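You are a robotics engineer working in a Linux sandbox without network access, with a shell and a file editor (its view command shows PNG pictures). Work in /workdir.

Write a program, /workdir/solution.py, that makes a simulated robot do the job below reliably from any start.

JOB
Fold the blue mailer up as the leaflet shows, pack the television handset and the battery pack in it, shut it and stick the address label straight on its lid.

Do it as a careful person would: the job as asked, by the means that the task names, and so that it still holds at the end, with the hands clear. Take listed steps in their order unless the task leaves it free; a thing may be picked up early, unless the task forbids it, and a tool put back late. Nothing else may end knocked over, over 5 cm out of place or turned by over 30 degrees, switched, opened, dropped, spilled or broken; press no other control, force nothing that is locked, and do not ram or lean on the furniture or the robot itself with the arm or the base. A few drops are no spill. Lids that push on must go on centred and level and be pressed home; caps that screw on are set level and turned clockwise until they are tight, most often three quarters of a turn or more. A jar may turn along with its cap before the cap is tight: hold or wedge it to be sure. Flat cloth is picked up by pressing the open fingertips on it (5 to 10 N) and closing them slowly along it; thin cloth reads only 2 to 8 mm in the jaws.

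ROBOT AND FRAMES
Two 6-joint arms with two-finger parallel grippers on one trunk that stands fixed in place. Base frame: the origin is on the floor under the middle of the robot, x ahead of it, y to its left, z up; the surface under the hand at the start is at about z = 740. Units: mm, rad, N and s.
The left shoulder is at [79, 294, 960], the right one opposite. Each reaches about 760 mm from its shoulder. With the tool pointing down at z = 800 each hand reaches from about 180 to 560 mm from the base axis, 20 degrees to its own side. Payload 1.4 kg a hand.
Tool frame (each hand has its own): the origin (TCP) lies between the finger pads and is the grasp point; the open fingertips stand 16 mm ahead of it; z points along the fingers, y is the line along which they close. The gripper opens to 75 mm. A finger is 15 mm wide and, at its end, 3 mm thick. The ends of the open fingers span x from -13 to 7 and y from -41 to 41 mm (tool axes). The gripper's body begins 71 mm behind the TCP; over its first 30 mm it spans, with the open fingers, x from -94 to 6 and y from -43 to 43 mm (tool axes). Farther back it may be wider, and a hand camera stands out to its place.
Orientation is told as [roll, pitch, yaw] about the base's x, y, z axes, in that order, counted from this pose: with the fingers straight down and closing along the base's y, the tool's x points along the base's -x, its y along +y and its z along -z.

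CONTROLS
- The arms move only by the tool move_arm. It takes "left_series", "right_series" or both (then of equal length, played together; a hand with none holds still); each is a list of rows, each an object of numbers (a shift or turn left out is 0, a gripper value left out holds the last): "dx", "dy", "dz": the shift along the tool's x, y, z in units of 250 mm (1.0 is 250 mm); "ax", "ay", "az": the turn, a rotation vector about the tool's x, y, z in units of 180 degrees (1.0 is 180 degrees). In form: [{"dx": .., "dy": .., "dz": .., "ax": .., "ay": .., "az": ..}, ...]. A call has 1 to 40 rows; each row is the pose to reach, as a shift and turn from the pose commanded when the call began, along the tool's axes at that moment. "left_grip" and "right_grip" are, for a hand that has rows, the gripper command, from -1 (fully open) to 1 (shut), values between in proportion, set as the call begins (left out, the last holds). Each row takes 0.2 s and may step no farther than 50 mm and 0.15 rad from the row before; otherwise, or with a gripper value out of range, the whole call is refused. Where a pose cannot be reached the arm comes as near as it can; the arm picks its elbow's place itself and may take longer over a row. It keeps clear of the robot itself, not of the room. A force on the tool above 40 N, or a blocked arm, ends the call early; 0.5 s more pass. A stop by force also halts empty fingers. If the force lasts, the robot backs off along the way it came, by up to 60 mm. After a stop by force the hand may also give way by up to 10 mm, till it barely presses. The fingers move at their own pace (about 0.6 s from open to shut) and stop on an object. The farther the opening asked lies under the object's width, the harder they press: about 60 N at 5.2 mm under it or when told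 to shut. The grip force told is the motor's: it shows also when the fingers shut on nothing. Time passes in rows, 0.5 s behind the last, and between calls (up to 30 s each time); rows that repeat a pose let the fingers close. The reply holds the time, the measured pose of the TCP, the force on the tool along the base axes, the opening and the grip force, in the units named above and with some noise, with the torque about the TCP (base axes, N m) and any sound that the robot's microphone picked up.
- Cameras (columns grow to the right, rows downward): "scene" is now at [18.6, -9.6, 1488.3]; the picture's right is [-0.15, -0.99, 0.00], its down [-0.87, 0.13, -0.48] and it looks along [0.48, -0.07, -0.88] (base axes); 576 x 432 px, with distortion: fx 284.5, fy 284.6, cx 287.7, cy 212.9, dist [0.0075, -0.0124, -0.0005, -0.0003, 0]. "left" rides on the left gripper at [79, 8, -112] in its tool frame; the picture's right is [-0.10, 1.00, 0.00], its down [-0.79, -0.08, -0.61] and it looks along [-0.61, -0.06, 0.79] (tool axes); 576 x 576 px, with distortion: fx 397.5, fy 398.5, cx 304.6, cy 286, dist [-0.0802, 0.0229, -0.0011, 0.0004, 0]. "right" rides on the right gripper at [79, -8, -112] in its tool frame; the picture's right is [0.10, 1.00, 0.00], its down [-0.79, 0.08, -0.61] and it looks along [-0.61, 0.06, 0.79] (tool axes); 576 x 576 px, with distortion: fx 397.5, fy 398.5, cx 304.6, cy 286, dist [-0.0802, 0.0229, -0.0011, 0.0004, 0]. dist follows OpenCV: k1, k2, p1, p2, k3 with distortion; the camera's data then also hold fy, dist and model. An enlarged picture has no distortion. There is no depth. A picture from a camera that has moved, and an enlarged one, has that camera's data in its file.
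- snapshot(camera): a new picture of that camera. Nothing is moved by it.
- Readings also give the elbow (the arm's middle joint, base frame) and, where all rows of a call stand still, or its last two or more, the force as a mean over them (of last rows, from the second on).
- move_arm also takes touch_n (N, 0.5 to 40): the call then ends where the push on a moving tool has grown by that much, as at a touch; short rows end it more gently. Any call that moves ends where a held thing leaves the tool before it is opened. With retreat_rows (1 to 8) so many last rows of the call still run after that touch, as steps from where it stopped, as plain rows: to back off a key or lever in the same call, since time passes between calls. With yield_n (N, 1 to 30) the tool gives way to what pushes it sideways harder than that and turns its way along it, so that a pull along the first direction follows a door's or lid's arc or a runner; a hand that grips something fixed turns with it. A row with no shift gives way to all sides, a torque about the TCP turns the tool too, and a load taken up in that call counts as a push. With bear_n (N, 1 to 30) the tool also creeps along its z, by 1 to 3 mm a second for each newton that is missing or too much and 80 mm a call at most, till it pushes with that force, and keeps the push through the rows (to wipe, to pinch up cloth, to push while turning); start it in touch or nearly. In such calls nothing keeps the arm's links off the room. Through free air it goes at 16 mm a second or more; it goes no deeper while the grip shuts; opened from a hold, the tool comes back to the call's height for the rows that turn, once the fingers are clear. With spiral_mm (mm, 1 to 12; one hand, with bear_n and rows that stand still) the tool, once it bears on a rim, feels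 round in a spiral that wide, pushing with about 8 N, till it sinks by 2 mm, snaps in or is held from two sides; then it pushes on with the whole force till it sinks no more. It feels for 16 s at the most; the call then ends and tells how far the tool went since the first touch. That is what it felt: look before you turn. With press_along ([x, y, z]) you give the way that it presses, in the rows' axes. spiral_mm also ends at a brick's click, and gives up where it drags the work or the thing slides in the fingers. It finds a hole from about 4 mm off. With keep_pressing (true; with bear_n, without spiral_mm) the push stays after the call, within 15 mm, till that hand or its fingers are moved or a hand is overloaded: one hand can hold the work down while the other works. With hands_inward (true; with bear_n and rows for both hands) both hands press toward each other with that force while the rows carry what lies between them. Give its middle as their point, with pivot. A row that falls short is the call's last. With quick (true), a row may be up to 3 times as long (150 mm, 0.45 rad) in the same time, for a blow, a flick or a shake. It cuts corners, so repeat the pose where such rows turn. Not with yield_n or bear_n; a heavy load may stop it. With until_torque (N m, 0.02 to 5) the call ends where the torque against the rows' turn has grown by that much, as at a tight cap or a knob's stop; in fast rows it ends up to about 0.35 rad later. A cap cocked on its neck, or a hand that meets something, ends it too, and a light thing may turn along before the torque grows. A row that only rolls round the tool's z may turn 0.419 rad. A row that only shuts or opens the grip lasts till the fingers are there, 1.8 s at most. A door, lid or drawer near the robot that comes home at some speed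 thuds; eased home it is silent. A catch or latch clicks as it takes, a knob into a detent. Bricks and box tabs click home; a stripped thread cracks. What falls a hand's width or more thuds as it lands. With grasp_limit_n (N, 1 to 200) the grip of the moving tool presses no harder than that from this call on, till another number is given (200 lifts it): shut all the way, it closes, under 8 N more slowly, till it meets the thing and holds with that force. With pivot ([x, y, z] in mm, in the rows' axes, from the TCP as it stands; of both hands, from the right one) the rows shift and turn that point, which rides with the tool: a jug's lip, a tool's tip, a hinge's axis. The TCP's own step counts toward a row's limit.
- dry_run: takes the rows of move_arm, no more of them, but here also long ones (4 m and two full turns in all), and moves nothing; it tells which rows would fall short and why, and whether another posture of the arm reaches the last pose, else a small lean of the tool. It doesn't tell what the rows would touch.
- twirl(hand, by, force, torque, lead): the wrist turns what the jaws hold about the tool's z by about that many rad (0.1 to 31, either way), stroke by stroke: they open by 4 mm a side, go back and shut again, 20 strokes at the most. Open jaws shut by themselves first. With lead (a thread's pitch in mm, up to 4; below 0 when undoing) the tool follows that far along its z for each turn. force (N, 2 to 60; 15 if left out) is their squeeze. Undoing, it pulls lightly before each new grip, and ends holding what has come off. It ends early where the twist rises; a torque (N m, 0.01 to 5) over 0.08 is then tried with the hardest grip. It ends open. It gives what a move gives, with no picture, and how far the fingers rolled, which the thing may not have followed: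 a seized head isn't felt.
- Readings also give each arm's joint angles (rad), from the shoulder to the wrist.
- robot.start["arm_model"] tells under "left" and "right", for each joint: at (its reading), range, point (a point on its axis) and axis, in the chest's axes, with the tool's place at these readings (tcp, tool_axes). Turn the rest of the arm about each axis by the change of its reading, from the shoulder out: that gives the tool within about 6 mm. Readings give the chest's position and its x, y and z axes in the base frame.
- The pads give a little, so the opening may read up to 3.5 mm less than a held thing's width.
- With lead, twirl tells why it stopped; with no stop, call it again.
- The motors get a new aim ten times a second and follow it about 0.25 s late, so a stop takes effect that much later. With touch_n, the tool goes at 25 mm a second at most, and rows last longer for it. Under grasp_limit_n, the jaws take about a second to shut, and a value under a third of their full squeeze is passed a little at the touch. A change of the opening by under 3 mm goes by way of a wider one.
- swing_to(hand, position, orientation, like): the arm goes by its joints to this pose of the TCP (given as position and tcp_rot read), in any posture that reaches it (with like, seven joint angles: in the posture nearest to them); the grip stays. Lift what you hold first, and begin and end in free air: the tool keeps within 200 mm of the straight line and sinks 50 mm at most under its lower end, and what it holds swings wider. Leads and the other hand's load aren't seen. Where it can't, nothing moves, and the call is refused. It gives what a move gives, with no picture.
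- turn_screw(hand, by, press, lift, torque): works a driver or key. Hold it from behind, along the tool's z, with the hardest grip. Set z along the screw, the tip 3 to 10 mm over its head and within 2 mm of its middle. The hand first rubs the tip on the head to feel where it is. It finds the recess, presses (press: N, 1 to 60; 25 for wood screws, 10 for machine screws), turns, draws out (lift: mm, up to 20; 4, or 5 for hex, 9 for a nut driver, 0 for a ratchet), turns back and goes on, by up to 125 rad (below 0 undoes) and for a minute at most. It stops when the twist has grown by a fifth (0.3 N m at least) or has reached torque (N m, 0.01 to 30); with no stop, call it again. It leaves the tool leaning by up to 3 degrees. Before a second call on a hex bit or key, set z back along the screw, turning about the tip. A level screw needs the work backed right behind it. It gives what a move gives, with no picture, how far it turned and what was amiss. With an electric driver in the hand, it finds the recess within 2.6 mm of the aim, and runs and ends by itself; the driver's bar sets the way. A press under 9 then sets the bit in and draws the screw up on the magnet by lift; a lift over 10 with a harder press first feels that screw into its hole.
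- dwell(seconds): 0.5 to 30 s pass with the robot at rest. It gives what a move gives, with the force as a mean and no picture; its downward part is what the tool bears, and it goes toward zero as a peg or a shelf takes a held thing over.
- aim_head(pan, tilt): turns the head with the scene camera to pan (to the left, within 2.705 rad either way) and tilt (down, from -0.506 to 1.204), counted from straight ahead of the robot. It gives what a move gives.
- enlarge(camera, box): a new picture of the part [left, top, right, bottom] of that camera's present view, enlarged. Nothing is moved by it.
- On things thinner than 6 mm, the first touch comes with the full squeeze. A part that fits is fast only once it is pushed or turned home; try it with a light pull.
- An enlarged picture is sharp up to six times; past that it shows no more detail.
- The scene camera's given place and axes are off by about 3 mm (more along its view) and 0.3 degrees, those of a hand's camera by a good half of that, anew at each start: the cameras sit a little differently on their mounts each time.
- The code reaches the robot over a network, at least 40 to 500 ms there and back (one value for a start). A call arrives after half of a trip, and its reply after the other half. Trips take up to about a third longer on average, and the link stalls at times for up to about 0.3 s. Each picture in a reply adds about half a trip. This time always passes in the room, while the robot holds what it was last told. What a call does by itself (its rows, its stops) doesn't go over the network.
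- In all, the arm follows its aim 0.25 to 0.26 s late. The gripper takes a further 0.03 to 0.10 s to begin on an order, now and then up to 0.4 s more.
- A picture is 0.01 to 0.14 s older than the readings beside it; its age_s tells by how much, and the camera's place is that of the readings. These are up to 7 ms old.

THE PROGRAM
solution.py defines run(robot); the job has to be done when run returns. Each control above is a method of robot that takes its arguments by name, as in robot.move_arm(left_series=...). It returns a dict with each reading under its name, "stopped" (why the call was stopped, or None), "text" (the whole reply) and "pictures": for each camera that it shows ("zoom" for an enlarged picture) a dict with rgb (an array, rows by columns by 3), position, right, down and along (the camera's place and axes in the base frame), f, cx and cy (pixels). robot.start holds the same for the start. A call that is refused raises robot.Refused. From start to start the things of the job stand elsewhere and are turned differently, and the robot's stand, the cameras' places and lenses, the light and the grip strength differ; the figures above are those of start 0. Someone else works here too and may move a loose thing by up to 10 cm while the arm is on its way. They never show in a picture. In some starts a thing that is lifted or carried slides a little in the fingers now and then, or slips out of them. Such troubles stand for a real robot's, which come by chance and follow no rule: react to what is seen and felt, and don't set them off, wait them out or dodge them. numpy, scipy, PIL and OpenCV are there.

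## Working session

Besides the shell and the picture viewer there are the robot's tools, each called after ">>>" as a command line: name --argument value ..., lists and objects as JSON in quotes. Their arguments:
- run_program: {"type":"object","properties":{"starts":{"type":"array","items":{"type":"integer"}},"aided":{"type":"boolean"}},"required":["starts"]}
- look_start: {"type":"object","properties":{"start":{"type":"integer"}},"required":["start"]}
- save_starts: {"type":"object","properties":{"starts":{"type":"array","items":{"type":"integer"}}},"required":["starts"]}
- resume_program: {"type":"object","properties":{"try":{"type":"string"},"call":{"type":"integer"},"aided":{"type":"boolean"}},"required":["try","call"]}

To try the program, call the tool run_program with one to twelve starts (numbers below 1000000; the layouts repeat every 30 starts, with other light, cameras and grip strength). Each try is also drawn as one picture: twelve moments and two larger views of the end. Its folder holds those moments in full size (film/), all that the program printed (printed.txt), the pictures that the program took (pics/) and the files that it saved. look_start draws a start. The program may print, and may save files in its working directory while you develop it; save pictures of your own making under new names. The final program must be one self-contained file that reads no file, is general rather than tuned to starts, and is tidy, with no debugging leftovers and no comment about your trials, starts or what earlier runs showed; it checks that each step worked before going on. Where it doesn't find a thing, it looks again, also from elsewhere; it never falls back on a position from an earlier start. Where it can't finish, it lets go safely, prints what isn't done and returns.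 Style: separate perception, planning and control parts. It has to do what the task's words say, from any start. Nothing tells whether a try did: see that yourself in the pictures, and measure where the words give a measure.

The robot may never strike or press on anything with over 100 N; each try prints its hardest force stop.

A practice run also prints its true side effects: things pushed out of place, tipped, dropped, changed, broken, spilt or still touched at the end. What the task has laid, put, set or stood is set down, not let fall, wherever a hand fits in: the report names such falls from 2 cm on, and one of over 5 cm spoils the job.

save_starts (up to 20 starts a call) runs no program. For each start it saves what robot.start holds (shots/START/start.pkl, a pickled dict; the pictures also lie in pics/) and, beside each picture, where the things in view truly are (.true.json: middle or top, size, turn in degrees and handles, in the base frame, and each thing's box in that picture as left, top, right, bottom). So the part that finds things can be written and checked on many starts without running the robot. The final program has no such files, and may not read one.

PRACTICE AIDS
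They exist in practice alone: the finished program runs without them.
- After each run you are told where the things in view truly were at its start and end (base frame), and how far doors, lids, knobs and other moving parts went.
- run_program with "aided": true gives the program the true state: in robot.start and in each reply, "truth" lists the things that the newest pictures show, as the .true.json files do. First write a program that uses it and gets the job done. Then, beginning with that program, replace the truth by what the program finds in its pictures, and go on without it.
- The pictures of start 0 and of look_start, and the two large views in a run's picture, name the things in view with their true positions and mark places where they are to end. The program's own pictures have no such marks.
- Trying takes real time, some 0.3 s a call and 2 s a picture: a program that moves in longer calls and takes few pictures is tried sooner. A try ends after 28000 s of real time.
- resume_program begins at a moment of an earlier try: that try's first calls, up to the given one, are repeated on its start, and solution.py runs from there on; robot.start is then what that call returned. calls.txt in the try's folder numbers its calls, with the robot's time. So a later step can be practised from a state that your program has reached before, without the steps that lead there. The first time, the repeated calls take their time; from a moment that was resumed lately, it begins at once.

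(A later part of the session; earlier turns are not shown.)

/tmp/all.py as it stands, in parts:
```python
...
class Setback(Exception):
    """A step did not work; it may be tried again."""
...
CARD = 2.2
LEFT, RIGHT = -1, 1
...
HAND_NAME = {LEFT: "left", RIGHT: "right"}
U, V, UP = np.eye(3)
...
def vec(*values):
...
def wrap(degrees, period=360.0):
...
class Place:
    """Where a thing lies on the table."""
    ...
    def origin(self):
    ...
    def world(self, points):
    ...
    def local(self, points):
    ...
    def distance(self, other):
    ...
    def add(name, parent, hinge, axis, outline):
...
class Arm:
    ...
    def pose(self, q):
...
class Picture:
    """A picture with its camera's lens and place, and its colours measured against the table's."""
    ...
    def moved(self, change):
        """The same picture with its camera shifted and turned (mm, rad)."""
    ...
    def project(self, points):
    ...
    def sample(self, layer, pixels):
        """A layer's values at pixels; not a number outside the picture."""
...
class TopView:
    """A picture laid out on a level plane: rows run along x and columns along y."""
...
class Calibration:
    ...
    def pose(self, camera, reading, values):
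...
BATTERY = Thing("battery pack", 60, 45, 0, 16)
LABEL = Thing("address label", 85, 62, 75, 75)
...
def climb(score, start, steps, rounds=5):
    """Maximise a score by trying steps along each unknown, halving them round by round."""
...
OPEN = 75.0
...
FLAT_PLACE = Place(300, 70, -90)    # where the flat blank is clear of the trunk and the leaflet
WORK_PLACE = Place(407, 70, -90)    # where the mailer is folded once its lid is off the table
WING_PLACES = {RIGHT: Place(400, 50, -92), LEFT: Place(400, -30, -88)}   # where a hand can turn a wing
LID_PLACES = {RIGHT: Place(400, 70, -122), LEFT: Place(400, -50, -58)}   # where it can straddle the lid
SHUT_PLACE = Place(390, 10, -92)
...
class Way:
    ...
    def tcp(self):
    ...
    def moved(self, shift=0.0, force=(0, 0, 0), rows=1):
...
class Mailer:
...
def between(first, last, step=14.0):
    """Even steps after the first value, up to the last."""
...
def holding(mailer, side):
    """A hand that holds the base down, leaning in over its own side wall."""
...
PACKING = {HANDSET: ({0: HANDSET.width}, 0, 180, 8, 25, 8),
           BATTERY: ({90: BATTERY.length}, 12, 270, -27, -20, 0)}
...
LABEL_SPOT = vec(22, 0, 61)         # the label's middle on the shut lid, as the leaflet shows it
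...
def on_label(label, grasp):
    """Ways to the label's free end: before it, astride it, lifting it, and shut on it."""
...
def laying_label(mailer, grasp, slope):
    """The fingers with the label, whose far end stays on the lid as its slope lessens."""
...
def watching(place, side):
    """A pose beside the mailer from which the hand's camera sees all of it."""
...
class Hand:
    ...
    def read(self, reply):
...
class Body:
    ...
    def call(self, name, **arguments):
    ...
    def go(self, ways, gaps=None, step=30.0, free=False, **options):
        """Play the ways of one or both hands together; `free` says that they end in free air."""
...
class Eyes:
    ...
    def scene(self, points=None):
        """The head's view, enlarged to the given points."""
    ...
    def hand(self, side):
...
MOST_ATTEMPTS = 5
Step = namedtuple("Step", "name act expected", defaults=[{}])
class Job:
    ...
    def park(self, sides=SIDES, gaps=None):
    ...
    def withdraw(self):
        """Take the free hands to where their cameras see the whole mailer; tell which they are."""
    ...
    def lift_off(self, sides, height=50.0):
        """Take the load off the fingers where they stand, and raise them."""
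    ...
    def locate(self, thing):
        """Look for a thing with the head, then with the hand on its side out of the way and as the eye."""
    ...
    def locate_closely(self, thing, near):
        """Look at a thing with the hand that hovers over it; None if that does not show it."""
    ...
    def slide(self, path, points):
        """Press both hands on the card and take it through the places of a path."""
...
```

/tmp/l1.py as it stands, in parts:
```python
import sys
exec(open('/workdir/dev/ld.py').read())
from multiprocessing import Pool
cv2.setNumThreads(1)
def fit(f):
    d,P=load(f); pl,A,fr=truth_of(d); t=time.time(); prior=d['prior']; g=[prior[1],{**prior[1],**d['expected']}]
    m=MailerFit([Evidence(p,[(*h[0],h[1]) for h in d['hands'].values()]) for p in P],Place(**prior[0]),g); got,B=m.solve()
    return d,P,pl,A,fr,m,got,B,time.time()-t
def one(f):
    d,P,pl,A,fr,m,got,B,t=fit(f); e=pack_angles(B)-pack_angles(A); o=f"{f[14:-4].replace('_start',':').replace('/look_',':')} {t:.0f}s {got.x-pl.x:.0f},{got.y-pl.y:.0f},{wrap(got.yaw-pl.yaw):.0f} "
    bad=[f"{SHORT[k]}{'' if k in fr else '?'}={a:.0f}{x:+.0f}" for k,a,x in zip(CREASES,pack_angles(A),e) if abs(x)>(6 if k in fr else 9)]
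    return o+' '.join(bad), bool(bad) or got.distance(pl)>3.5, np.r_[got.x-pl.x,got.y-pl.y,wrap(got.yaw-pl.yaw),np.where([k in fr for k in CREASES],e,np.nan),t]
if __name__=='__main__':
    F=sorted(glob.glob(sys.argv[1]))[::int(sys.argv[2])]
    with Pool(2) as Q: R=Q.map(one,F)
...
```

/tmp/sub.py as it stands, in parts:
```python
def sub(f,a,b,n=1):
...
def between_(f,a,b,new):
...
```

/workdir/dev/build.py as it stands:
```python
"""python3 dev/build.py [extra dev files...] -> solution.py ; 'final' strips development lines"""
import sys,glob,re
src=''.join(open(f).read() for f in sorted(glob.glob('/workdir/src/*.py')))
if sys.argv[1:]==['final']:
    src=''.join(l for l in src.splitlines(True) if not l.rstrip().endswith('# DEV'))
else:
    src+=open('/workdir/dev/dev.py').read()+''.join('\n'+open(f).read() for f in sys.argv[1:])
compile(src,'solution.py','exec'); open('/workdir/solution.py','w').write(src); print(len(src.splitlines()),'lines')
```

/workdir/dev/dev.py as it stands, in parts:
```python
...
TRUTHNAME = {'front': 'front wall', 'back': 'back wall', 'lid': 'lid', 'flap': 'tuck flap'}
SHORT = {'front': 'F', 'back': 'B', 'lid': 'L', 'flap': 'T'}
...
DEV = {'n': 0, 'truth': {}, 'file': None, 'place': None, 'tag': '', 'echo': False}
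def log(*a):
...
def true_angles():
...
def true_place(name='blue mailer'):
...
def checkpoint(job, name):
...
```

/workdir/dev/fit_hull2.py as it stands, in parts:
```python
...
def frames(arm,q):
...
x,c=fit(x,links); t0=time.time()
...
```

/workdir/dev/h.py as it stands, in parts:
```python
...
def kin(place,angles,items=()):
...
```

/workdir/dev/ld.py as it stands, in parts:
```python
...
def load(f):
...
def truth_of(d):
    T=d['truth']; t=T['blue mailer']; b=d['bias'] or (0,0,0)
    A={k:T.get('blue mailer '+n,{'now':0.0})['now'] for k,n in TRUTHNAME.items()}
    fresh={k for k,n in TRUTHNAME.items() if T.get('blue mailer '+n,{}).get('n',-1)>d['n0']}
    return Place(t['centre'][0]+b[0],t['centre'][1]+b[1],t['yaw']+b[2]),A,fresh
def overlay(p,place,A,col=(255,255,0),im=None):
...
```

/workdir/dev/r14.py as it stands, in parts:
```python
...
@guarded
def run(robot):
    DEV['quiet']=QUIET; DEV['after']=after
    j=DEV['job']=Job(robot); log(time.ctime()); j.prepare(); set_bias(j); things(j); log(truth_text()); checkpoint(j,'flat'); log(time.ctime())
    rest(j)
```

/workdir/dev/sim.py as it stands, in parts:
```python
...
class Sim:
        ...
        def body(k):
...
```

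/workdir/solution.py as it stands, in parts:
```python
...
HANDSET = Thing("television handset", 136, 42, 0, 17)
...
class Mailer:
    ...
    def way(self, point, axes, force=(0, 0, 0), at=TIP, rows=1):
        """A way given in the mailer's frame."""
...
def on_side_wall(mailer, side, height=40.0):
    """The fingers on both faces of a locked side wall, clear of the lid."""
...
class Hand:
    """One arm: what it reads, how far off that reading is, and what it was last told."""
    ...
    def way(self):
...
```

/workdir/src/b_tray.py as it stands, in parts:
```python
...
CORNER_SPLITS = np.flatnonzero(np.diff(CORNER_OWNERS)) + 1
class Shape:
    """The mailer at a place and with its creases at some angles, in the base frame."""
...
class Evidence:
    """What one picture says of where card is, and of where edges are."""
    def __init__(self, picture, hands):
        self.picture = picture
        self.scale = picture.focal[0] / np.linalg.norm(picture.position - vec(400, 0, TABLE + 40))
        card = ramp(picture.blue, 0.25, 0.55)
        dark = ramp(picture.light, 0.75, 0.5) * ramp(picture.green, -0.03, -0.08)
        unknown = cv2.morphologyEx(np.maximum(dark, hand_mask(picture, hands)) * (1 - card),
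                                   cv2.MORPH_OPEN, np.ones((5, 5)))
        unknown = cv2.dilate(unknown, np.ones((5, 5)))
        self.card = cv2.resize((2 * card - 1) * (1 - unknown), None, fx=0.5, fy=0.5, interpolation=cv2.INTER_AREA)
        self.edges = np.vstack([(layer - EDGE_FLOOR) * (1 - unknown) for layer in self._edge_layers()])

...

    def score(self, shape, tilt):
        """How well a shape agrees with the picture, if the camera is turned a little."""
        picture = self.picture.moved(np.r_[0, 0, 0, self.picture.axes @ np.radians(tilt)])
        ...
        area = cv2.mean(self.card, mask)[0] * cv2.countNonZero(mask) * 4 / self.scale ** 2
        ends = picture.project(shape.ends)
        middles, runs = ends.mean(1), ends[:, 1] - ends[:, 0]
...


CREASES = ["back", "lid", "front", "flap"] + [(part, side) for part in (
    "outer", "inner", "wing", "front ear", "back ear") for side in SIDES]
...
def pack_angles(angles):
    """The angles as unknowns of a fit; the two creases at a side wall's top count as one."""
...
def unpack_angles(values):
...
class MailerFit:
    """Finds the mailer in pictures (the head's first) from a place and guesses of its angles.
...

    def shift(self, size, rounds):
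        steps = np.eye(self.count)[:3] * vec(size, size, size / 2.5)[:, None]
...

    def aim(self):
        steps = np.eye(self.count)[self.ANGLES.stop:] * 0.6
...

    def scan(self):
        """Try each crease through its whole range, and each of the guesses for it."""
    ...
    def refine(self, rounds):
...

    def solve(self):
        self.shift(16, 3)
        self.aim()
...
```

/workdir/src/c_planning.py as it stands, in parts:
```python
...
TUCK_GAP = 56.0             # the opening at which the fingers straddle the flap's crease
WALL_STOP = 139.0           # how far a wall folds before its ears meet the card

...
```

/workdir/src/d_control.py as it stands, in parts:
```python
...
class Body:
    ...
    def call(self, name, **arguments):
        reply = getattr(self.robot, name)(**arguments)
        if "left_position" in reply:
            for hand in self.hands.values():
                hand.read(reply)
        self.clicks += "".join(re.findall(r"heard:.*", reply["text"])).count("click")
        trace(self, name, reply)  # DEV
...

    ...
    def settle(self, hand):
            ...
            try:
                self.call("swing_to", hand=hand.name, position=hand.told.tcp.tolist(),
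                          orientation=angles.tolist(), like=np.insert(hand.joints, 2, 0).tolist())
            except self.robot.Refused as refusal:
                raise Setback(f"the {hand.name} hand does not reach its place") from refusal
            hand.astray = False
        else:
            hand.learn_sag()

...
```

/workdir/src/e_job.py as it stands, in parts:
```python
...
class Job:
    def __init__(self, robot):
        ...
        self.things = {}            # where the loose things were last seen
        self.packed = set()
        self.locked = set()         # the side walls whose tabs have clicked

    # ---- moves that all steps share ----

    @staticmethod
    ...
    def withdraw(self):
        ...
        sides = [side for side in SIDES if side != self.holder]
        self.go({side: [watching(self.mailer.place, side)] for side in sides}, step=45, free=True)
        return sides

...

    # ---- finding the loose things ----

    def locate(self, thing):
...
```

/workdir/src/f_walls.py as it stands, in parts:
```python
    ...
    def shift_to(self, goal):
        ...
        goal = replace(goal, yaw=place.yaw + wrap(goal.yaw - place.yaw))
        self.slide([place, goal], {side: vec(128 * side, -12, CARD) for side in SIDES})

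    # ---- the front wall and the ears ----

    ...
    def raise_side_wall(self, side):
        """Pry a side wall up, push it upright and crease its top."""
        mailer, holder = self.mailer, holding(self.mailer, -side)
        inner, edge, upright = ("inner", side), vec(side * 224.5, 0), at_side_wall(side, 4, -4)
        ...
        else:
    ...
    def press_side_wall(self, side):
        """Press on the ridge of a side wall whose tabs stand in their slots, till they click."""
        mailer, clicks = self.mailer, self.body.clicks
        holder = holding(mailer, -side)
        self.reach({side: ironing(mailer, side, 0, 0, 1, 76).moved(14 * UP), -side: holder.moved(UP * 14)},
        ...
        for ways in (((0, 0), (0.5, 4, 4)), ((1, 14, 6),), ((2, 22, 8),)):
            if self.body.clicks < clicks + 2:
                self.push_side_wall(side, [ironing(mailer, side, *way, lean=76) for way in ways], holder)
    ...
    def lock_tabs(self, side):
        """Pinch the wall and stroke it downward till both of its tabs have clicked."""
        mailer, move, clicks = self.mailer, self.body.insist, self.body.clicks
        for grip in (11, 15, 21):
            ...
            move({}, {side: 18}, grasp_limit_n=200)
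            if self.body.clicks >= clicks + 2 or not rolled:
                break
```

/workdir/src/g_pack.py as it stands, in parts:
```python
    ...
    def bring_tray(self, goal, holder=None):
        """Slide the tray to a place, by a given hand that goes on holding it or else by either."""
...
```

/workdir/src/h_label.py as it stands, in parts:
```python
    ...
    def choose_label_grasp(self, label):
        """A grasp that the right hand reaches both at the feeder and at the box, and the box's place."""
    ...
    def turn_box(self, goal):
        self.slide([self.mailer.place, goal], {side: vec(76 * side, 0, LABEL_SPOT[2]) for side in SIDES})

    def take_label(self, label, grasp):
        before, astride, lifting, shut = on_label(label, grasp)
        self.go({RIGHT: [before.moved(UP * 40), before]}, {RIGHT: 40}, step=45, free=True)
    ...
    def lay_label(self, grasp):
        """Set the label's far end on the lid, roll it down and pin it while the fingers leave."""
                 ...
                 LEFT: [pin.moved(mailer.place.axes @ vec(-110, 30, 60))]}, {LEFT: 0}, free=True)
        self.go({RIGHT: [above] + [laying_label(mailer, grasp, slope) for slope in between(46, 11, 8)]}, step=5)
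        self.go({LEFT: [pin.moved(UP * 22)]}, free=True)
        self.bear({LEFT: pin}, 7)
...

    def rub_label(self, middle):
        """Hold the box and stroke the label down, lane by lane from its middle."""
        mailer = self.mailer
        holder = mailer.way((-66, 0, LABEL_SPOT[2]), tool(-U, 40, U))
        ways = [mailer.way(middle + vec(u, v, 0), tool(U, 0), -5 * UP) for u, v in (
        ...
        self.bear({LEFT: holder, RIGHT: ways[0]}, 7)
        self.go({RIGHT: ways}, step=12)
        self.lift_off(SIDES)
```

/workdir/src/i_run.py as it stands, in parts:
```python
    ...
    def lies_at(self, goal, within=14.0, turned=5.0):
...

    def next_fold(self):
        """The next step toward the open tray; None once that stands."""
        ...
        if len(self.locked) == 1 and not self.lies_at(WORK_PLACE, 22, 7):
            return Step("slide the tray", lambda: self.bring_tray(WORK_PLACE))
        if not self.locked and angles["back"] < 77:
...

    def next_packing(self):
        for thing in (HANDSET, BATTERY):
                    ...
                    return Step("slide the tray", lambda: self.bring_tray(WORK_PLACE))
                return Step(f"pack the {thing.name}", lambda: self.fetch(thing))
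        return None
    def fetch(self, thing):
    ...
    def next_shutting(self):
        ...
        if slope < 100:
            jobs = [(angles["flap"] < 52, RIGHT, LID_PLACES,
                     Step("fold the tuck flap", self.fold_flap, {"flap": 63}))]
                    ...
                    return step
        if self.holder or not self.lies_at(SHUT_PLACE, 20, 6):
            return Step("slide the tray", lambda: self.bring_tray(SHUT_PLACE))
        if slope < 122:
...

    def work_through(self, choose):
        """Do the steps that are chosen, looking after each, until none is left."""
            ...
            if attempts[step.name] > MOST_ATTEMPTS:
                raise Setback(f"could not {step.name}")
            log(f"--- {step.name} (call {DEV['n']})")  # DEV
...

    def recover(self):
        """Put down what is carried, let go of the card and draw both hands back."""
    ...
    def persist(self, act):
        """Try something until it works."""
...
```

View /workdir/pics/s.png

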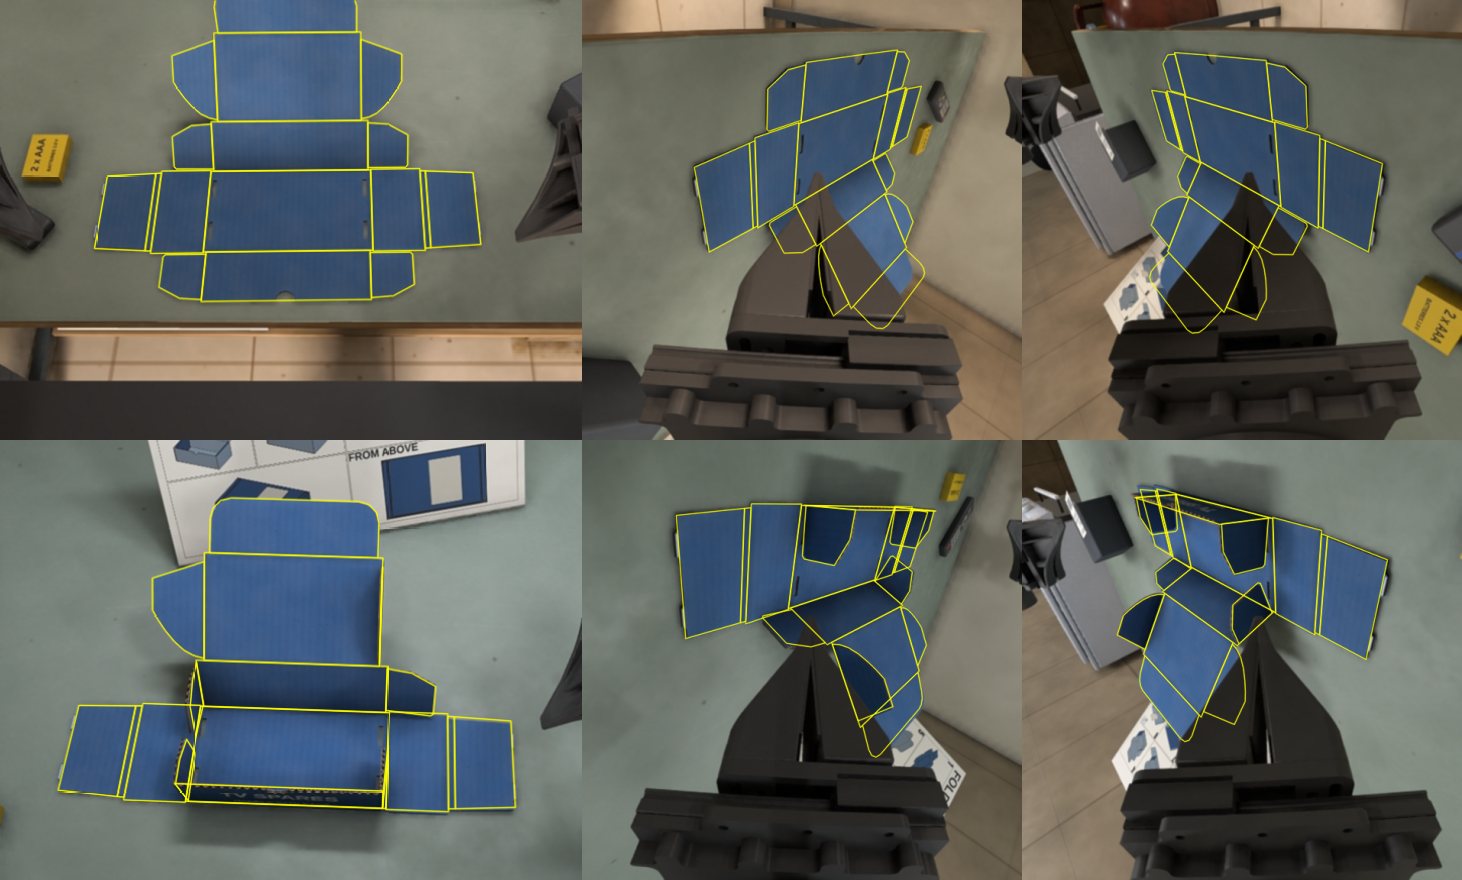

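```bash
cd /workdir; cat > /tmp/e6.py <<'E'
exec(open('/workdir/dev/sub.py').read())
T='/workdir/src/b_tray.py'; I='/workdir/src/i_run.py'; L='/workdir/src/h_label.py'; K='/workdir/src/g_pack.py'
between_(T,"    def score(self, shape, tilt):","        ends = picture.project(shape.ends)",'''    def outline(self, shape, picture):
        """The pixels of the card's layer that a shape covers."""
        mask = np.zeros(self.card.shape, np.uint8)
        for corners in np.split(np.round(picture.project(shape.corners) * 8 - 4).astype(np.int32), CORNER_SPLITS):
            cv2.fillConvexPoly(mask, corners, 1, shift=4)
        return mask

    def area(self, mask):
        """By how many square mm card outweighs what is not card, under a mask."""
        return cv2.mean(self.card, mask)[0] * cv2.countNonZero(mask) * 4 / self.scale ** 2

    def agreement(self, shape):
        """From 0 to 1, how much of the card at and round a shape the shape accounts for."""
        mask = self.outline(shape, self.picture)
        card = (self.card > 0.5) & (cv2.dilate(mask, np.ones((25, 25))) > 0)
        return (card & (mask > 0)).sum() / max((card | (mask > 0) & self.table).sum(), 1)

    def score(self, shape, tilt):
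        """How well a shape agrees with the picture, if the camera is turned a little."""
        picture = self.picture.moved(np.r_[0, 0, 0, self.picture.axes @ np.radians(tilt)])
        area = self.area(self.outline(shape, picture))
''')
sub(T,"        self.edges = np.vstack(","        self.table = (self.card < -0.5) & (cv2.resize(np.abs(picture.green), self.card.shape[::-1]) < 0.06)\n        self.edges = np.vstack(")
between_(T,"    def shift(self, size, rounds):","    def aim(self):",'''    def shift(self, reach):
        """Search within some mm of the place, by the head's picture alone."""
        view, angles = self.views[0], unpack_angles(self.values[self.ANGLES])

        def overlap(place):
            return view.area(view.outline(Shape(Place(*place), angles), view.picture))

        start = max((self.values[:3] + (x, y, 0) for x in (0, -reach, reach) for y in (0, -reach, reach)), key=overlap)
        found = np.r_[climb(overlap, start, np.diag([16, 16, 8.0]), 4)[0], self.values[3:]]
        self.values = max((self.values, found), key=self.score)

''')
between_(T,"    def solve(self):",None,'''    def solve(self, reach):
        """The place, the angles, and how well they agree with the head's picture."""
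        self.shift(reach)
        self.aim()
        for rounds in (1, 3):
            self.scan()
            self.refine(rounds)
        place, angles = Place(*self.values[:3]), unpack_angles(self.values[self.ANGLES])
        return place, angles, self.views[0].agreement(Shape(place, angles))


def share_inside(picture, place, thing):
    """How much of a thing's top shows in the open tray."""
    view = TopView(picture, CARD + thing.top, 2.0, place.origin[:2] - 130, place.origin[:2] + 130)
    u, v, _ = np.abs(place.local(view.points)).transpose(2, 0, 1)
    yellow = (view.green > 0.3) & (view.blue < -0.6)
    dark = (view.light < 0.6) & (view.blue < 0.3) & ~yellow
    shown = cv2.morphologyEx(np.uint8(yellow if thing is BATTERY else dark), cv2.MORPH_OPEN, np.ones((3, 3)))
    return shown[(u < 90) & (v < 53)].sum() * 4 / (thing.length * thing.width)


def label_on_lid(picture, place, height):
    """The label's place in the frame of the shut mailer, its yaw being its skew; None if it is not there."""
    u, v = np.mgrid[-95:96.0, -58:59.0]
    pixels = picture.project(place.world(np.dstack([u, v, np.full(u.shape, height)])))
    paper = (picture.sample(picture.blue, pixels) < 0.5) & (picture.sample(picture.light, pixels) > 0.75)
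    paper &= (np.abs(u) < 88) & (np.abs(v) < 52)
    paper = cv2.morphologyEx(np.uint8(paper), cv2.MORPH_OPEN, np.ones((3, 3)))
    patches = cv2.findContours(cv2.morphologyEx(paper, cv2.MORPH_CLOSE, np.ones((7, 7))),
                               cv2.RETR_EXTERNAL, cv2.CHAIN_APPROX_NONE)[0]
    patch = max(patches, key=cv2.contourArea, default=None)
    if patch is None or cv2.contourArea(patch) < 0.5 * LABEL.length * LABEL.width:
        return None
    (column, row), _, skew = cv2.minAreaRect(patch)
    return Place(row - 95, column - 58, -wrap(skew, 90))
''')
sub(C,'''        reply = getattr(self.robot, name)(**arguments)
''','''        try:
            reply = getattr(self.robot, name)(**arguments)
        except self.robot.Refused as refusal:
            raise Setback(f"the robot refused: {refusal}") from refusal
''')
between_(C,"            try:\n                self.call(\"swing_to\"","            hand.astray = False\n        else",'''            self.call("swing_to", hand=hand.name, position=hand.told.tcp.tolist(),
                      orientation=angles.tolist(), like=np.insert(hand.joints, 2, 0).tolist())
''')
sub(J,"        self.packed = set()\n","        self.packed = set()\n        self.label = None           # where the label is on the lid\n        self.rubbed = False\n        self.attempts = Counter()\n")
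sub(J,"self.go({side: [watching(self.mailer.place, side)] for side in sides}, step=45, free=True)","self.go({side: [watching(self.mailer.place, side)] for side in sides}, dict.fromkeys(sides, 0),\n                step=45, free=True)")
sub(J,"    # ---- finding the loose things ----\n",'''    # ---- finding the mailer as it is folded ----

    def look(self, expected):
        """Find the mailer's place and angles with the head and the free hands; give the head's picture."""
        guesses = [self.mailer.angles, {**self.mailer.angles, **expected}]
        for reach in (0, 60, 90):
            sides, before = self.withdraw(), self.mailer.place
            corners = np.vstack([Shape(before, angles).corners for angles in guesses])
            margins = (40 + 1.5 * reach) * np.array([(1, 1, 1), (1, -1, 1), (-1, 1, 0), (-1, -1, 0)])
            pictures = [self.eyes.scene(np.vstack(corners + margins[:, None]))] + list(map(self.eyes.hand, sides))
            hands = [(*hand.pose(), hand.gap) for hand in self.hands.values()]
            place, angles, agreement = MailerFit([Evidence(p, hands) for p in pictures], before, guesses).solve(reach)
            DEV.get("seen", lambda *_: 0)(self, pictures, expected, place, angles, agreement)  # DEV
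            if agreement > 0.6:
                self.mailer = Mailer(place, angles)
            if agreement > 0.88 and place.distance(before) < 30:
                break
        if agreement <= 0.6:
            raise Setback("the mailer is not in view")
        DEV.get("mend", lambda *_: 0)(self)  # DEV
        return pictures[0]

    # ---- finding the loose things ----
''')
sub(W,"mailer, clicks = self.mailer, self.body.clicks\n        holder = holding(mailer, -side)","mailer, holder = self.mailer, holding(self.mailer, -side)")
sub(W,"if self.body.clicks < clicks + 2:","if self.body.clicks < TABS:")
sub(W,"mailer, move, clicks = self.mailer, self.body.insist, self.body.clicks","mailer, move = self.mailer, self.body.insist")
sub(W,"self.body.clicks >= clicks + 2 or","self.body.clicks >= TABS or")
sub(P,"WALL_STOP = 139.0 ","TABS = 2                    # of each side wall\nWALL_STOP = 139.0 ")
open(L,'a').write('''
    def stick_label(self):
        """Fetch the label and lay it on the lid, once the box stands where the hand can do that."""
        label = self.locate(LABEL)
        grasp, place = self.choose_label_grasp(label)
        if not self.lies_at(place, 25, 7):
            return self.turn_box(place)
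        self.go({RIGHT: [on_label(label, grasp)[0].moved(UP * 50)]}, {RIGHT: OPEN}, step=45, free=True)
        label = self.locate_closely(LABEL, label) or label
        self.take_label(label, grasp)
        self.lay_label(grasp)
''')
sub(L,"        self.go({RIGHT: [above] + [laying_label(mailer, grasp, slope) for slope in between(46, 11, 8)]}, step=5)\n","""        DEV.get("hook", lambda *_: 0)("label above")  # DEV
        self.go({RIGHT: [above] + [laying_label(mailer, grasp, slope) for slope in between(46, 11, 8)]}, step=5)
""")
sub(L,'''    def rub_label(self, middle):
        """Hold the box and stroke the label down, lane by lane from its middle."""
        mailer = self.mailer
''','''    def rub_label(self):
        """Hold the box and stroke the label down, lane by lane from its middle."""
        mailer, middle = self.mailer, vec(self.label.x, self.label.y, LABEL_SPOT[2])
''')
sub(L,"        self.go({RIGHT: ways}, step=12)\n        self.lift_off(SIDES)\n","        self.go({RIGHT: ways}, step=12)\n        self.lift_off(SIDES)\n        self.rubbed = True\n")
sub(L,"        self.slide([self.mailer.place, goal], {","        goal = replace(goal, yaw=self.mailer.place.yaw + wrap(goal.yaw - self.mailer.place.yaw))\n        self.slide([self.mailer.place, goal], {")
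sub(L,"for side in SIDES})\n\n    def take_label","for side in SIDES})\n        self.mailer.place = goal\n\n    def take_label")
sub(W,"{side: vec(128 * side, -12, CARD) for side in SIDES})\n","{side: vec(128 * side, -12, CARD) for side in SIDES})\n        self.mailer.place = goal\n")
between_(I,"    def next_fold(self):","    def next_packing(self):",'''    def falls_short(self, crease, least, step):
        """Whether a crease needs a step; with each attempt a little less will do."""
        return self.mailer.angles[crease] < least - 3 * self.attempts[step.name]

    def next_fold(self):
        """The next step toward the open tray; None once that stands."""
        angles = self.mailer.angles
        if angles["back"] < 35:
            if not self.lies_at(FLAT_PLACE):
                return Step("slide the blank near", partial(self.shift_to, FLAT_PLACE))
            if angles["wing", RIGHT] < 17:
                return Step("raise a wing", self.open_wing, {("wing", RIGHT): 28})
            return Step("raise the lid", self.raise_lid, {"back": 45, "lid": 0, ("wing", RIGHT): 28})
        if self.locked or max(angles["outer", side] for side in SIDES) > 20:
            return self.next_side_wall()
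        if not self.lies_at(WORK_PLACE, 12 + 2 * self.attempts["slide the blank"]):
            return Step("slide the blank", partial(self.shift_to, WORK_PLACE))
        back = Step("fold the back wall", self.fold_back_wall, {"back": 82, "lid": -33, ("wing", RIGHT): 22}
                    | {("back ear", side): -12 for side in SIDES})
        front = Step("fold the front wall", self.fold_front_wall, {"front": 82})
        for wall, step in (("back", back), ("front", front)):
            untouched = max(angles[wall + " ear", side] for side in SIDES) < 25
            if untouched and self.falls_short(wall, 77, step):
                return step
        for side in (LEFT, RIGHT):
            name = HAND_NAME[side]
            nudge = Step(f"free the {name} back ear", partial(self.nudge_back_ear, side), {("back ear", side): 38})
            if self.falls_short(("back ear", side), 24, nudge):
                return nudge
            walls = [wall for wall in ("front", "back") if angles[wall + " ear", side] < 72]
            if walls:
                return Step(f"fold the {name} ears", partial(self.fold_ears, side, walls),
                            {(wall + " ear", side): 89 for wall in walls})
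        return self.next_side_wall()

    def next_side_wall(self):
        for side in (side for side in SIDES if side not in self.locked):
            name, outer, top, inner = HAND_NAME[side], ("outer", side), ("top", side), ("inner", side)
            angles, rolled = self.mailer.angles, {outer: 90, top: 90, inner: 90}
            press = Step(f"press the {name} wall home", partial(self.press_side_wall, side), rolled)
            stands = angles[outer] > 80 and angles[top] + angles[inner] > 160
            if self.body.clicks >= TABS or stands and self.attempts[press.name] > 2:
                self.locked.add(side)
                self.body.clicks = 0
                continue
            if self.locked and not self.lies_at(WORK_PLACE, 14 + 3 * self.attempts["slide the tray"], 6):
                return Step("slide the tray", partial(self.bring_tray, WORK_PLACE))
            if stands:
                return press
            if angles[outer] > 33 and angles[top] + angles[inner] > 38:
                return Step(f"lock the {name} wall", partial(self.lock_side_wall, side), rolled)
            return Step(f"raise the {name} wall", partial(self.raise_side_wall, side), {outer: 52, top: 33, inner: 33})
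        return None

''')
sub(I,"lambda: self.bring_tray(WORK_PLACE))","partial(self.bring_tray, WORK_PLACE))")
sub(I,"lambda: self.fetch(thing))","partial(self.fetch, thing))")
between_(I,"            jobs = [(angles[\"flap\"] < 52","        if self.holder or not self.lies_at(SHUT_PLACE",'''            jobs = [("flap", 52, RIGHT, LID_PLACES, Step("fold the tuck flap", self.fold_flap, {"flap": 63}))]
            for side in SIDES:
                wing, name = ("wing", side), HAND_NAME[side]
                jobs += [(wing, 45, side, WING_PLACES,
                          Step(f"turn the {name} wing", partial(self.fold_wing, side), {wing: 58})),
                         (wing, 85, side, LID_PLACES,
                          Step(f"crease the {name} wing", partial(self.flatten_wing, side), {wing: 92}))]
            for crease, least, side, places, step in jobs:
                if not self.falls_short(crease, least, step):
                    continue
                if self.holder == -side and self.lies_at(places[side], 20, 7):
                    return step
                return Step("slide the tray to " + step.name, partial(self.bring_tray, places[side], -side))
''')
sub(I,"lambda: self.bring_tray(SHUT_PLACE))","partial(self.bring_tray, SHUT_PLACE))")
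between_(I,"    def work_through(self, choose):","    def recover(self):",'''    def next_labelling(self):
        if self.label is None:
            return Step("stick the label on", self.stick_label)
        return None if self.rubbed else Step("rub the label down", self.rub_label)

    def take_stock(self, picture):
        """Note what is in the open tray, or where the label is on the shut lid."""
        place, angles = self.mailer.place, self.mailer.angles
        slope = angles["back"] + angles["lid"]
        if len(self.locked) == len(SIDES) and slope < 100:
            log("   inside", [round(share_inside(picture, place, t), 2) for t in PACKING])  # DEV
        if slope > 165:
            self.label = label_on_lid(picture, place, LABEL_SPOT[2] + 2)
            log("   label", self.label)  # DEV

    def work_through(self, choose):
        """Do the steps that are chosen, looking after each, until none is left."""
        self.attempts.clear()
        while step := choose():
            self.attempts[step.name] += 1
            if self.attempts[step.name] > MOST_ATTEMPTS:
                raise Setback(f"could not {step.name}")
            log(f"--- {step.name} (call {DEV['n']})")  # DEV
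            try:
                step.act()
            except Setback as setback:
                print(f"Trying to {step.name}: {setback}.")
                log("!!! setback", setback)  # DEV
                self.recover()
            self.take_stock(self.persist(partial(self.look, step.expected)))
            DEV.get("after", lambda *_: 0)(self, step)  # DEV

''')
open(I,'a').write('''

def run(robot):
    job = Job(robot)
    stages = {"fold the tray": job.next_fold, "pack it": job.next_packing,
              "shut it": job.next_shutting, "label it": job.next_labelling}
    undone = list(stages)
    try:
        job.prepare()
        for name, choose in stages.items():
            job.work_through(choose)
            undone.remove(name)
        print(f"Done; the label is {abs(job.label.yaw):.0f} degrees off straight.")
    except Setback as setback:
        print(f"Giving up, as {setback}. Not done: {', '.join(undone)}.")
        job.recover()
    with suppress(Setback):
        job.park()
''')
sub(I,'raise Setback(f"could not {step.name}")','raise Setback(f"the attempts to {step.name} failed")')
E
python3 /tmp/e6.py
cat > dev/aided.py <<'E'
from copy import deepcopy
def biased(j,name='blue mailer'):
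    t=true_place(name); b=getattr(j,'frames',None)
    if not b: return t
    T,E=Place(*b[:3]),Place(*b[3:]); return Place(*E.world(T.local(t.origin))[:2],t.yaw+E.yaw-T.yaw)
def save_look(j,pictures,kind,**more):
    P=[dict(png=cv2.imencode('.png',p.raw['rgb'])[1],data={k:v for k,v in p.raw.items() if k!='rgb'},position=p.position,axes=p.axes) for p in pictures]
    pickle.dump(dict(pictures=P,truth=deepcopy(DEV['truth']),n=DEV['n'],bias=None,frames=getattr(j,'frames',None),hands={s:(h.pose(),h.gap) for s,h in j.hands.items()},**more),open(f"{kind}_{DEV['n']:04d}.pkl",'wb'))
_init=Picture.__init__
def _pinit(self,data): _init(self,data); self.raw=data
Picture.__init__=_pinit
_look=Job.look
def aided_look(self, expected={}):
    if type(self.body.robot).__name__ == 'Sim':
        self.body.call('snapshot', camera='scene'); self.mailer = Mailer(true_place(), true_angles()); DEV['place'] = self.mailer.place; return
    DEV['n0']=DEV['n']; return _look(self,expected)
Job.look = aided_look
def fresh_truth(): return {k:a for k,a in true_angles().items() if DEV['truth'].get('blue mailer '+TRUTHNAME[k],{}).get('n',-1)>DEV['n0']}
def seen(j,pictures,expected,place,angles,agreement):
    m=j.mailer; save_look(j,pictures,'look',prior=(dict(vars(m.place)),dict(m.angles)),expected=expected,holder=j.holder,n0=DEV['n0'],got=(dict(vars(place)),angles))
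    o=f"## ({place.x:.0f},{place.y:.0f},{place.yaw:.0f}) {agreement:.2f}"; T={}
    if 'blue mailer' in DEV['truth']:
        t=biased(j); e=vec(place.x-t.x,place.y-t.y,wrap(place.yaw-t.yaw)); T=fresh_truth(); tilt=DEV['truth']['blue mailer'].get('tilt')
        if np.abs(e*(1,1,1.5)).max()>2.5: o+=f' err{e}'
        if tilt: o+=f' tilt{tilt}'
    A=true_angles(); P=dict(zip(CREASES,pack_angles(A)))
    for k,a in zip(CREASES,pack_angles(angles)):
        off=k in T and abs(a-P[k])>6
        if off or abs(a-dict(zip(CREASES,pack_angles(m.angles)))[k])>3 or k in expected: o+=f' {SHORT[k]}={a:.0f}'+(f'!{P[k]:.0f}' if off else '')+(f"(t{A['top',k[1]]:.0f})" if k[0]=='inner' and k in T and a>20 else '')
    log(o)
def mend(j):
    m=j.mailer; DEV['place']=m.place
    if 'blue mailer' not in DEV['truth']: return
    t=biased(j); T=fresh_truth(); A=true_angles()
    if t.distance(m.place)>12 or abs(wrap(t.yaw-m.place.yaw))>6: log('!!! mended place'); m.place=DEV['place']=t
    for k,a,b in zip(CREASES,pack_angles(m.angles),pack_angles(A)):
        if k in T and abs(a-b)>20:
            log('!!! mended',SHORT[k]); m.angles[k]=A[k]
            if k[0]=='inner': m.angles['top',k[1]]=A['top',k[1]]
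DEV['seen']=seen; DEV['mend']=mend
_find=find_thing
def find_thing(picture,thing,near=None):
    got=_find(picture,thing,near); j=DEV['job']; t=biased(j,thing.name) if thing.name in DEV['truth'] else None
    if t and thing is LABEL: t.yaw-=90
    save_look(j,[picture],'thing',thing=thing.name,near=near and vars(near))
    log('   found',thing.name,'near' if near else '',got and (vec(got.x,got.y,got.yaw),t and vec(got.x-t.x,got.y-t.y,wrap(got.yaw-t.yaw,180))))
    return got
def set_bias(j):
    if 'blue mailer' not in DEV['truth']: return
    t=true_place(); p=j.mailer.place; j.frames=(t.x,t.y,t.yaw,p.x,p.y,t.yaw+wrap(p.yaw-t.yaw)); log('bias',vec(*j.frames[3:])-j.frames[:3])
def things(j):
    for n in('television handset','battery pack','address label'):
        t=DEV['truth'].get(n)
        if t and DEV['n']-t['n']<8 and true_place().distance(true_place(n))<130: log('   ',n,true_place().local(vec(*t['centre'])).round(),round(wrap(t['yaw']-true_place().yaw)),t.get('tilt'))
E
cat > dev/r15.py <<'E'
QUIET=('scene','hand','park','checkpoint','bear','withdraw','calibrate','reach','lift_off','locate','take','grip_tray','release_tray','let_go','lay_aside','twist_ear','fold_wing','fold_flap','grip_wing','release_wing','wait','crease','hold_for')
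def after(j,step):
    if 'pack' in step.name or 'label' in step.name: things(j)
    if 'slide' not in step.name: checkpoint(j,str(DEV['n']+1))
    if time.time()-DEV['t0']>DEV.get('cap',3300): raise TimeoutError('cap')
def hook(name):
    j=DEV['job']
    if name in('label above','pinned'): save_look(j,[j.eyes.scene(j.mailer.place.world(np.array([(-130,-120,0),(130,120,120),(-130,120,120),(130,-120,0)]))),j.eyes.hand(RIGHT)],name.replace(' ','_'),mailer=dict(vars(j.mailer.place)))
_prepare=Job.prepare
def prepare(j):
    DEV['job']=j; _prepare(j); set_bias(j); checkpoint(j,'flat')
Job.prepare=prepare
def begin(): DEV.update(quiet=QUIET,after=after,hook=hook,t0=time.time()); log(time.ctime())
def rest(j):
    for c in(j.next_fold,j.next_packing,j.next_shutting,j.next_labelling): j.work_through(c)
    j.park()
_run=run
@guarded
def run(robot):
    begin(); _run(robot)
E
python3 - <<'E'
s=open('/workdir/dev/ld.py').read()
s=s.replace("    return Place(t['centre'][0]+b[0]","    if d.get('frames'):\n        T_,E_=Place(*d['frames'][:3]),Place(*d['frames'][3:]); return Place(*E_.world(T_.local(vec(*t['centre'])))[:2],t['yaw']+E_.yaw-T_.yaw),A,fresh\n    return Place(t['centre'][0]+b[0]")
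open('/workdir/dev/ld.py','w').write(s)
s=open('/tmp/l1.py').read().replace("got,B=m.solve()","got,B,m.ag=m.solve(REACH)").replace("cv2.setNumThreads(1)","cv2.setNumThreads(1); REACH=0; OFF=0").replace("Place(**prior[0]),g)","Place(*(vec(*prior[0].values())+OFF)),g)").replace("{t:.0f}s ","{t:.0f}s {m.ag:.2f} ").replace("got.distance(pl)>3.5","got.distance(pl)>5.5 or m.ag<.93")
s=s.replace("    F=sorted(","    if len(sys.argv)>3: REACH,OFF=eval(sys.argv[3])\n    F=sorted(")
open('/workdir/dev/l1.py','w').write(s); open('/tmp/l1.py','w').write(s)
E
python3 dev/l1.py '/workdir/runs/08[23]*/look_*.pkl' 7 2>/dev/null; python3 dev/l1.py '/workdir/runs/08[23]*/look_*.pkl' 9 '60,(80,-70,22)' 2>/dev/null | head -20
```

```text
083:2:0163 3s 1.00 0,0,0 F?=83-10
18 ['x', 'y', 'yaw', 'B', 'L', 'F', 'T', 'Ro', 'Lo', 'Ri', 'Li', 'Rw', 'Lw', 'Rfe', 'Lfe', 'Rbe', 'Lbe']
[ 0.  -0.8  0.   nan  nan  nan  nan  0.   0.   0.2  0.   2.1 -0.8  0.7  1.5  1.6  2.4  2.7]
[1.  2.9 0.8 nan nan nan nan 0.8 1.  2.  2.2 4.3 1.7 2.3 2.7 3.  3.  3.2]
083:17:0434 3s 0.98 0,-4,1 Rbe=86-12
083:18:0341 4s 0.96 0,-0,-0 Rbe=88-48
083:2:0257 3s 0.99 0,0,1 Rfe=89+9
14 ['x', 'y', 'yaw', 'B', 'L', 'F', 'T', 'Ro', 'Lo', 'Ri', 'Li', 'Rw', 'Lw', 'Rfe', 'Lfe', 'Rbe', 'Lbe']
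[ 0.  -0.8  0.   nan  nan  nan  nan  0.   0.  -0.1  0.1  1.2 -0.6  0.3  1.5  0.9  1.5  2.6]
[1.  3.  0.6 nan nan nan nan 0.8 0.  1.8 0.9 3.1 1.8 4.6 3.3 6.7 2.8 2.9]
```

```bash
cd /workdir; cat > /tmp/s1.py <<'E'
exec(open('/workdir/dev/ld.py').read())
import traceback
# the real look on saved pictures
d,P=load('/workdir/runs/083_start17/look_0393.pkl'); sim,j=kin(Place(400,70,-90),d['prior'][1]); os.chdir('/tmp')
class E:
    def scene(s,p): print(p.shape); return P[0]
    def hand(s,side): return P[1 if side==RIGHT else 2]
j.eyes=E(); j.mailer=Mailer(Place(**d['prior'][0]),d['prior'][1]); DEV['n0']=-1; DEV['truth']=d['truth']; DEV['job']=j
pic=_look(j,d['expected']); print(share_inside(pic,j.mailer.place,HANDSET),share_inside(pic,j.mailer.place,BATTERY),label_on_lid(pic,j.mailer.place,62))
# every step without physics, taking the expected angles for granted
sim,j=kin(Place(300,70,-90),{}); DEV['job']=j; j.take_stock=lambda p:0; seen_=[]
old=log; near={}
def log(*a):
    if str(a[0]).strip()=='NEAR':
        for k,v in a[1].items(): near[k]=min(near.get(k,99),v[0])
    elif str(a[0]).startswith(('---','!!!')): print(near or '',*a,end=' '); near.clear()
def look(expected={}):
    j.withdraw(); j.mailer.angles.update(expected)
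    if expected.get(('inner',1),0)==90 or expected.get(('inner',-1),0)==90: j.body.clicks=2
    if 'label' in STEP[0] and j.lies_at(j.choose_label_grasp(LP)[1],25,7): j.label=Place(22,0,0)
    print()
j.look=look; LP=Place(400,-420,200); STEP=['']
j.locate=lambda t:LP if t is LABEL else Place(385,378,180 if t is HANDSET else 270); j.locate_closely=lambda t,n:n
Hand.push=lambda s:s.way.force*3
def grip(side): j.holder=side; j.reach({side:on_side_wall(j.mailer,side,80)},{side:44})
j.grip_tray=grip
def fetch(t): j.packed.add(t)
j.fetch=fetch
for c in(j.next_fold,j.next_packing,j.next_shutting,j.next_labelling):
    STEP[0]=c.__name__
    try: j.work_through(c)
    except Exception: traceback.print_exc()
E
time python3 /tmp/s1.py 2>&1 | cut -c1-200 | grep -v "^\[" ; python3 dev/build.py dev/aided.py dev/r15.py; python3 -m pyflakes solution.py 2>&1 | head
```

```text
(752, 3)
## (417,69,-93) 0.98 err[16.7 -0.8 -2.8] T=-2 Ro=51!0 Ri=108!1(t1) Li=7 Rw=81 Rfe=84 Rbe=75!88 Lbe=91
!!! mended place
!!! mended Ro
!!! mended Ri
0.15056022408963585 0.0 None
 --- raise a wing (call 5) 
 --- raise the lid (call 13) 
 --- slide the blank (call 25) 
 --- fold the back wall (call 30) 
 --- fold the front wall (call 43) 
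{'left trunk': 2, 'arms': 2} --- free the left back ear (call 55) 
 --- fold the left ears (call 62) 
 --- free the right back ear (call 82) 
 --- fold the right ears (call 89) 
 --- raise the right wall (call 109) 
 --- lock the right wall (call 121) 
 --- raise the left wall (call 147) 
 --- lock the left wall (call 159) 
{'arms': 2} --- pack the television handset (call 185) 
 --- pack the battery pack (call 186) 
 --- slide the tray to fold the tuck flap (call 187) 
 --- fold the tuck flap (call 190) 
 --- slide the tray to turn the right wing (call 199) 
 --- turn the right wing (call 201) 
{'arms': -1} --- slide the tray to crease the right wing (call 210) 
 --- crease the right wing (call 212) 
 --- slide the tray to turn the left wing (call 218) 
 --- slide the tray to turn the left wing (call 222) 
 --- turn the left wing (call 225) 
 --- slide the tray to crease the left wing (call 234) 
 --- crease the left wing (call 236) 
 --- slide the tray (call 242) 
 --- crease the lid (call 246) 
 --- tuck the lid in (call 254) 
 --- stick the label on (call 265) 
{'arms': -5} --- rub the label down (call 270) 
2661 lines
python3.13: No module named pyflakes
real	0m10.406s
user	0m10.546s
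sys	0m0.056s
```

```bash
cd /workdir; sed -i "s/DEV.get('cap',3300)/DEV.get('cap',3600)/" dev/r15.py; python3 dev/build.py dev/aided.py dev/r15.py; python3 -c "
import ast;ast.parse(open('solution.py').read())"; mkdir -p bak; cp -r src bak/src_084
```

```text
2661 lines
```

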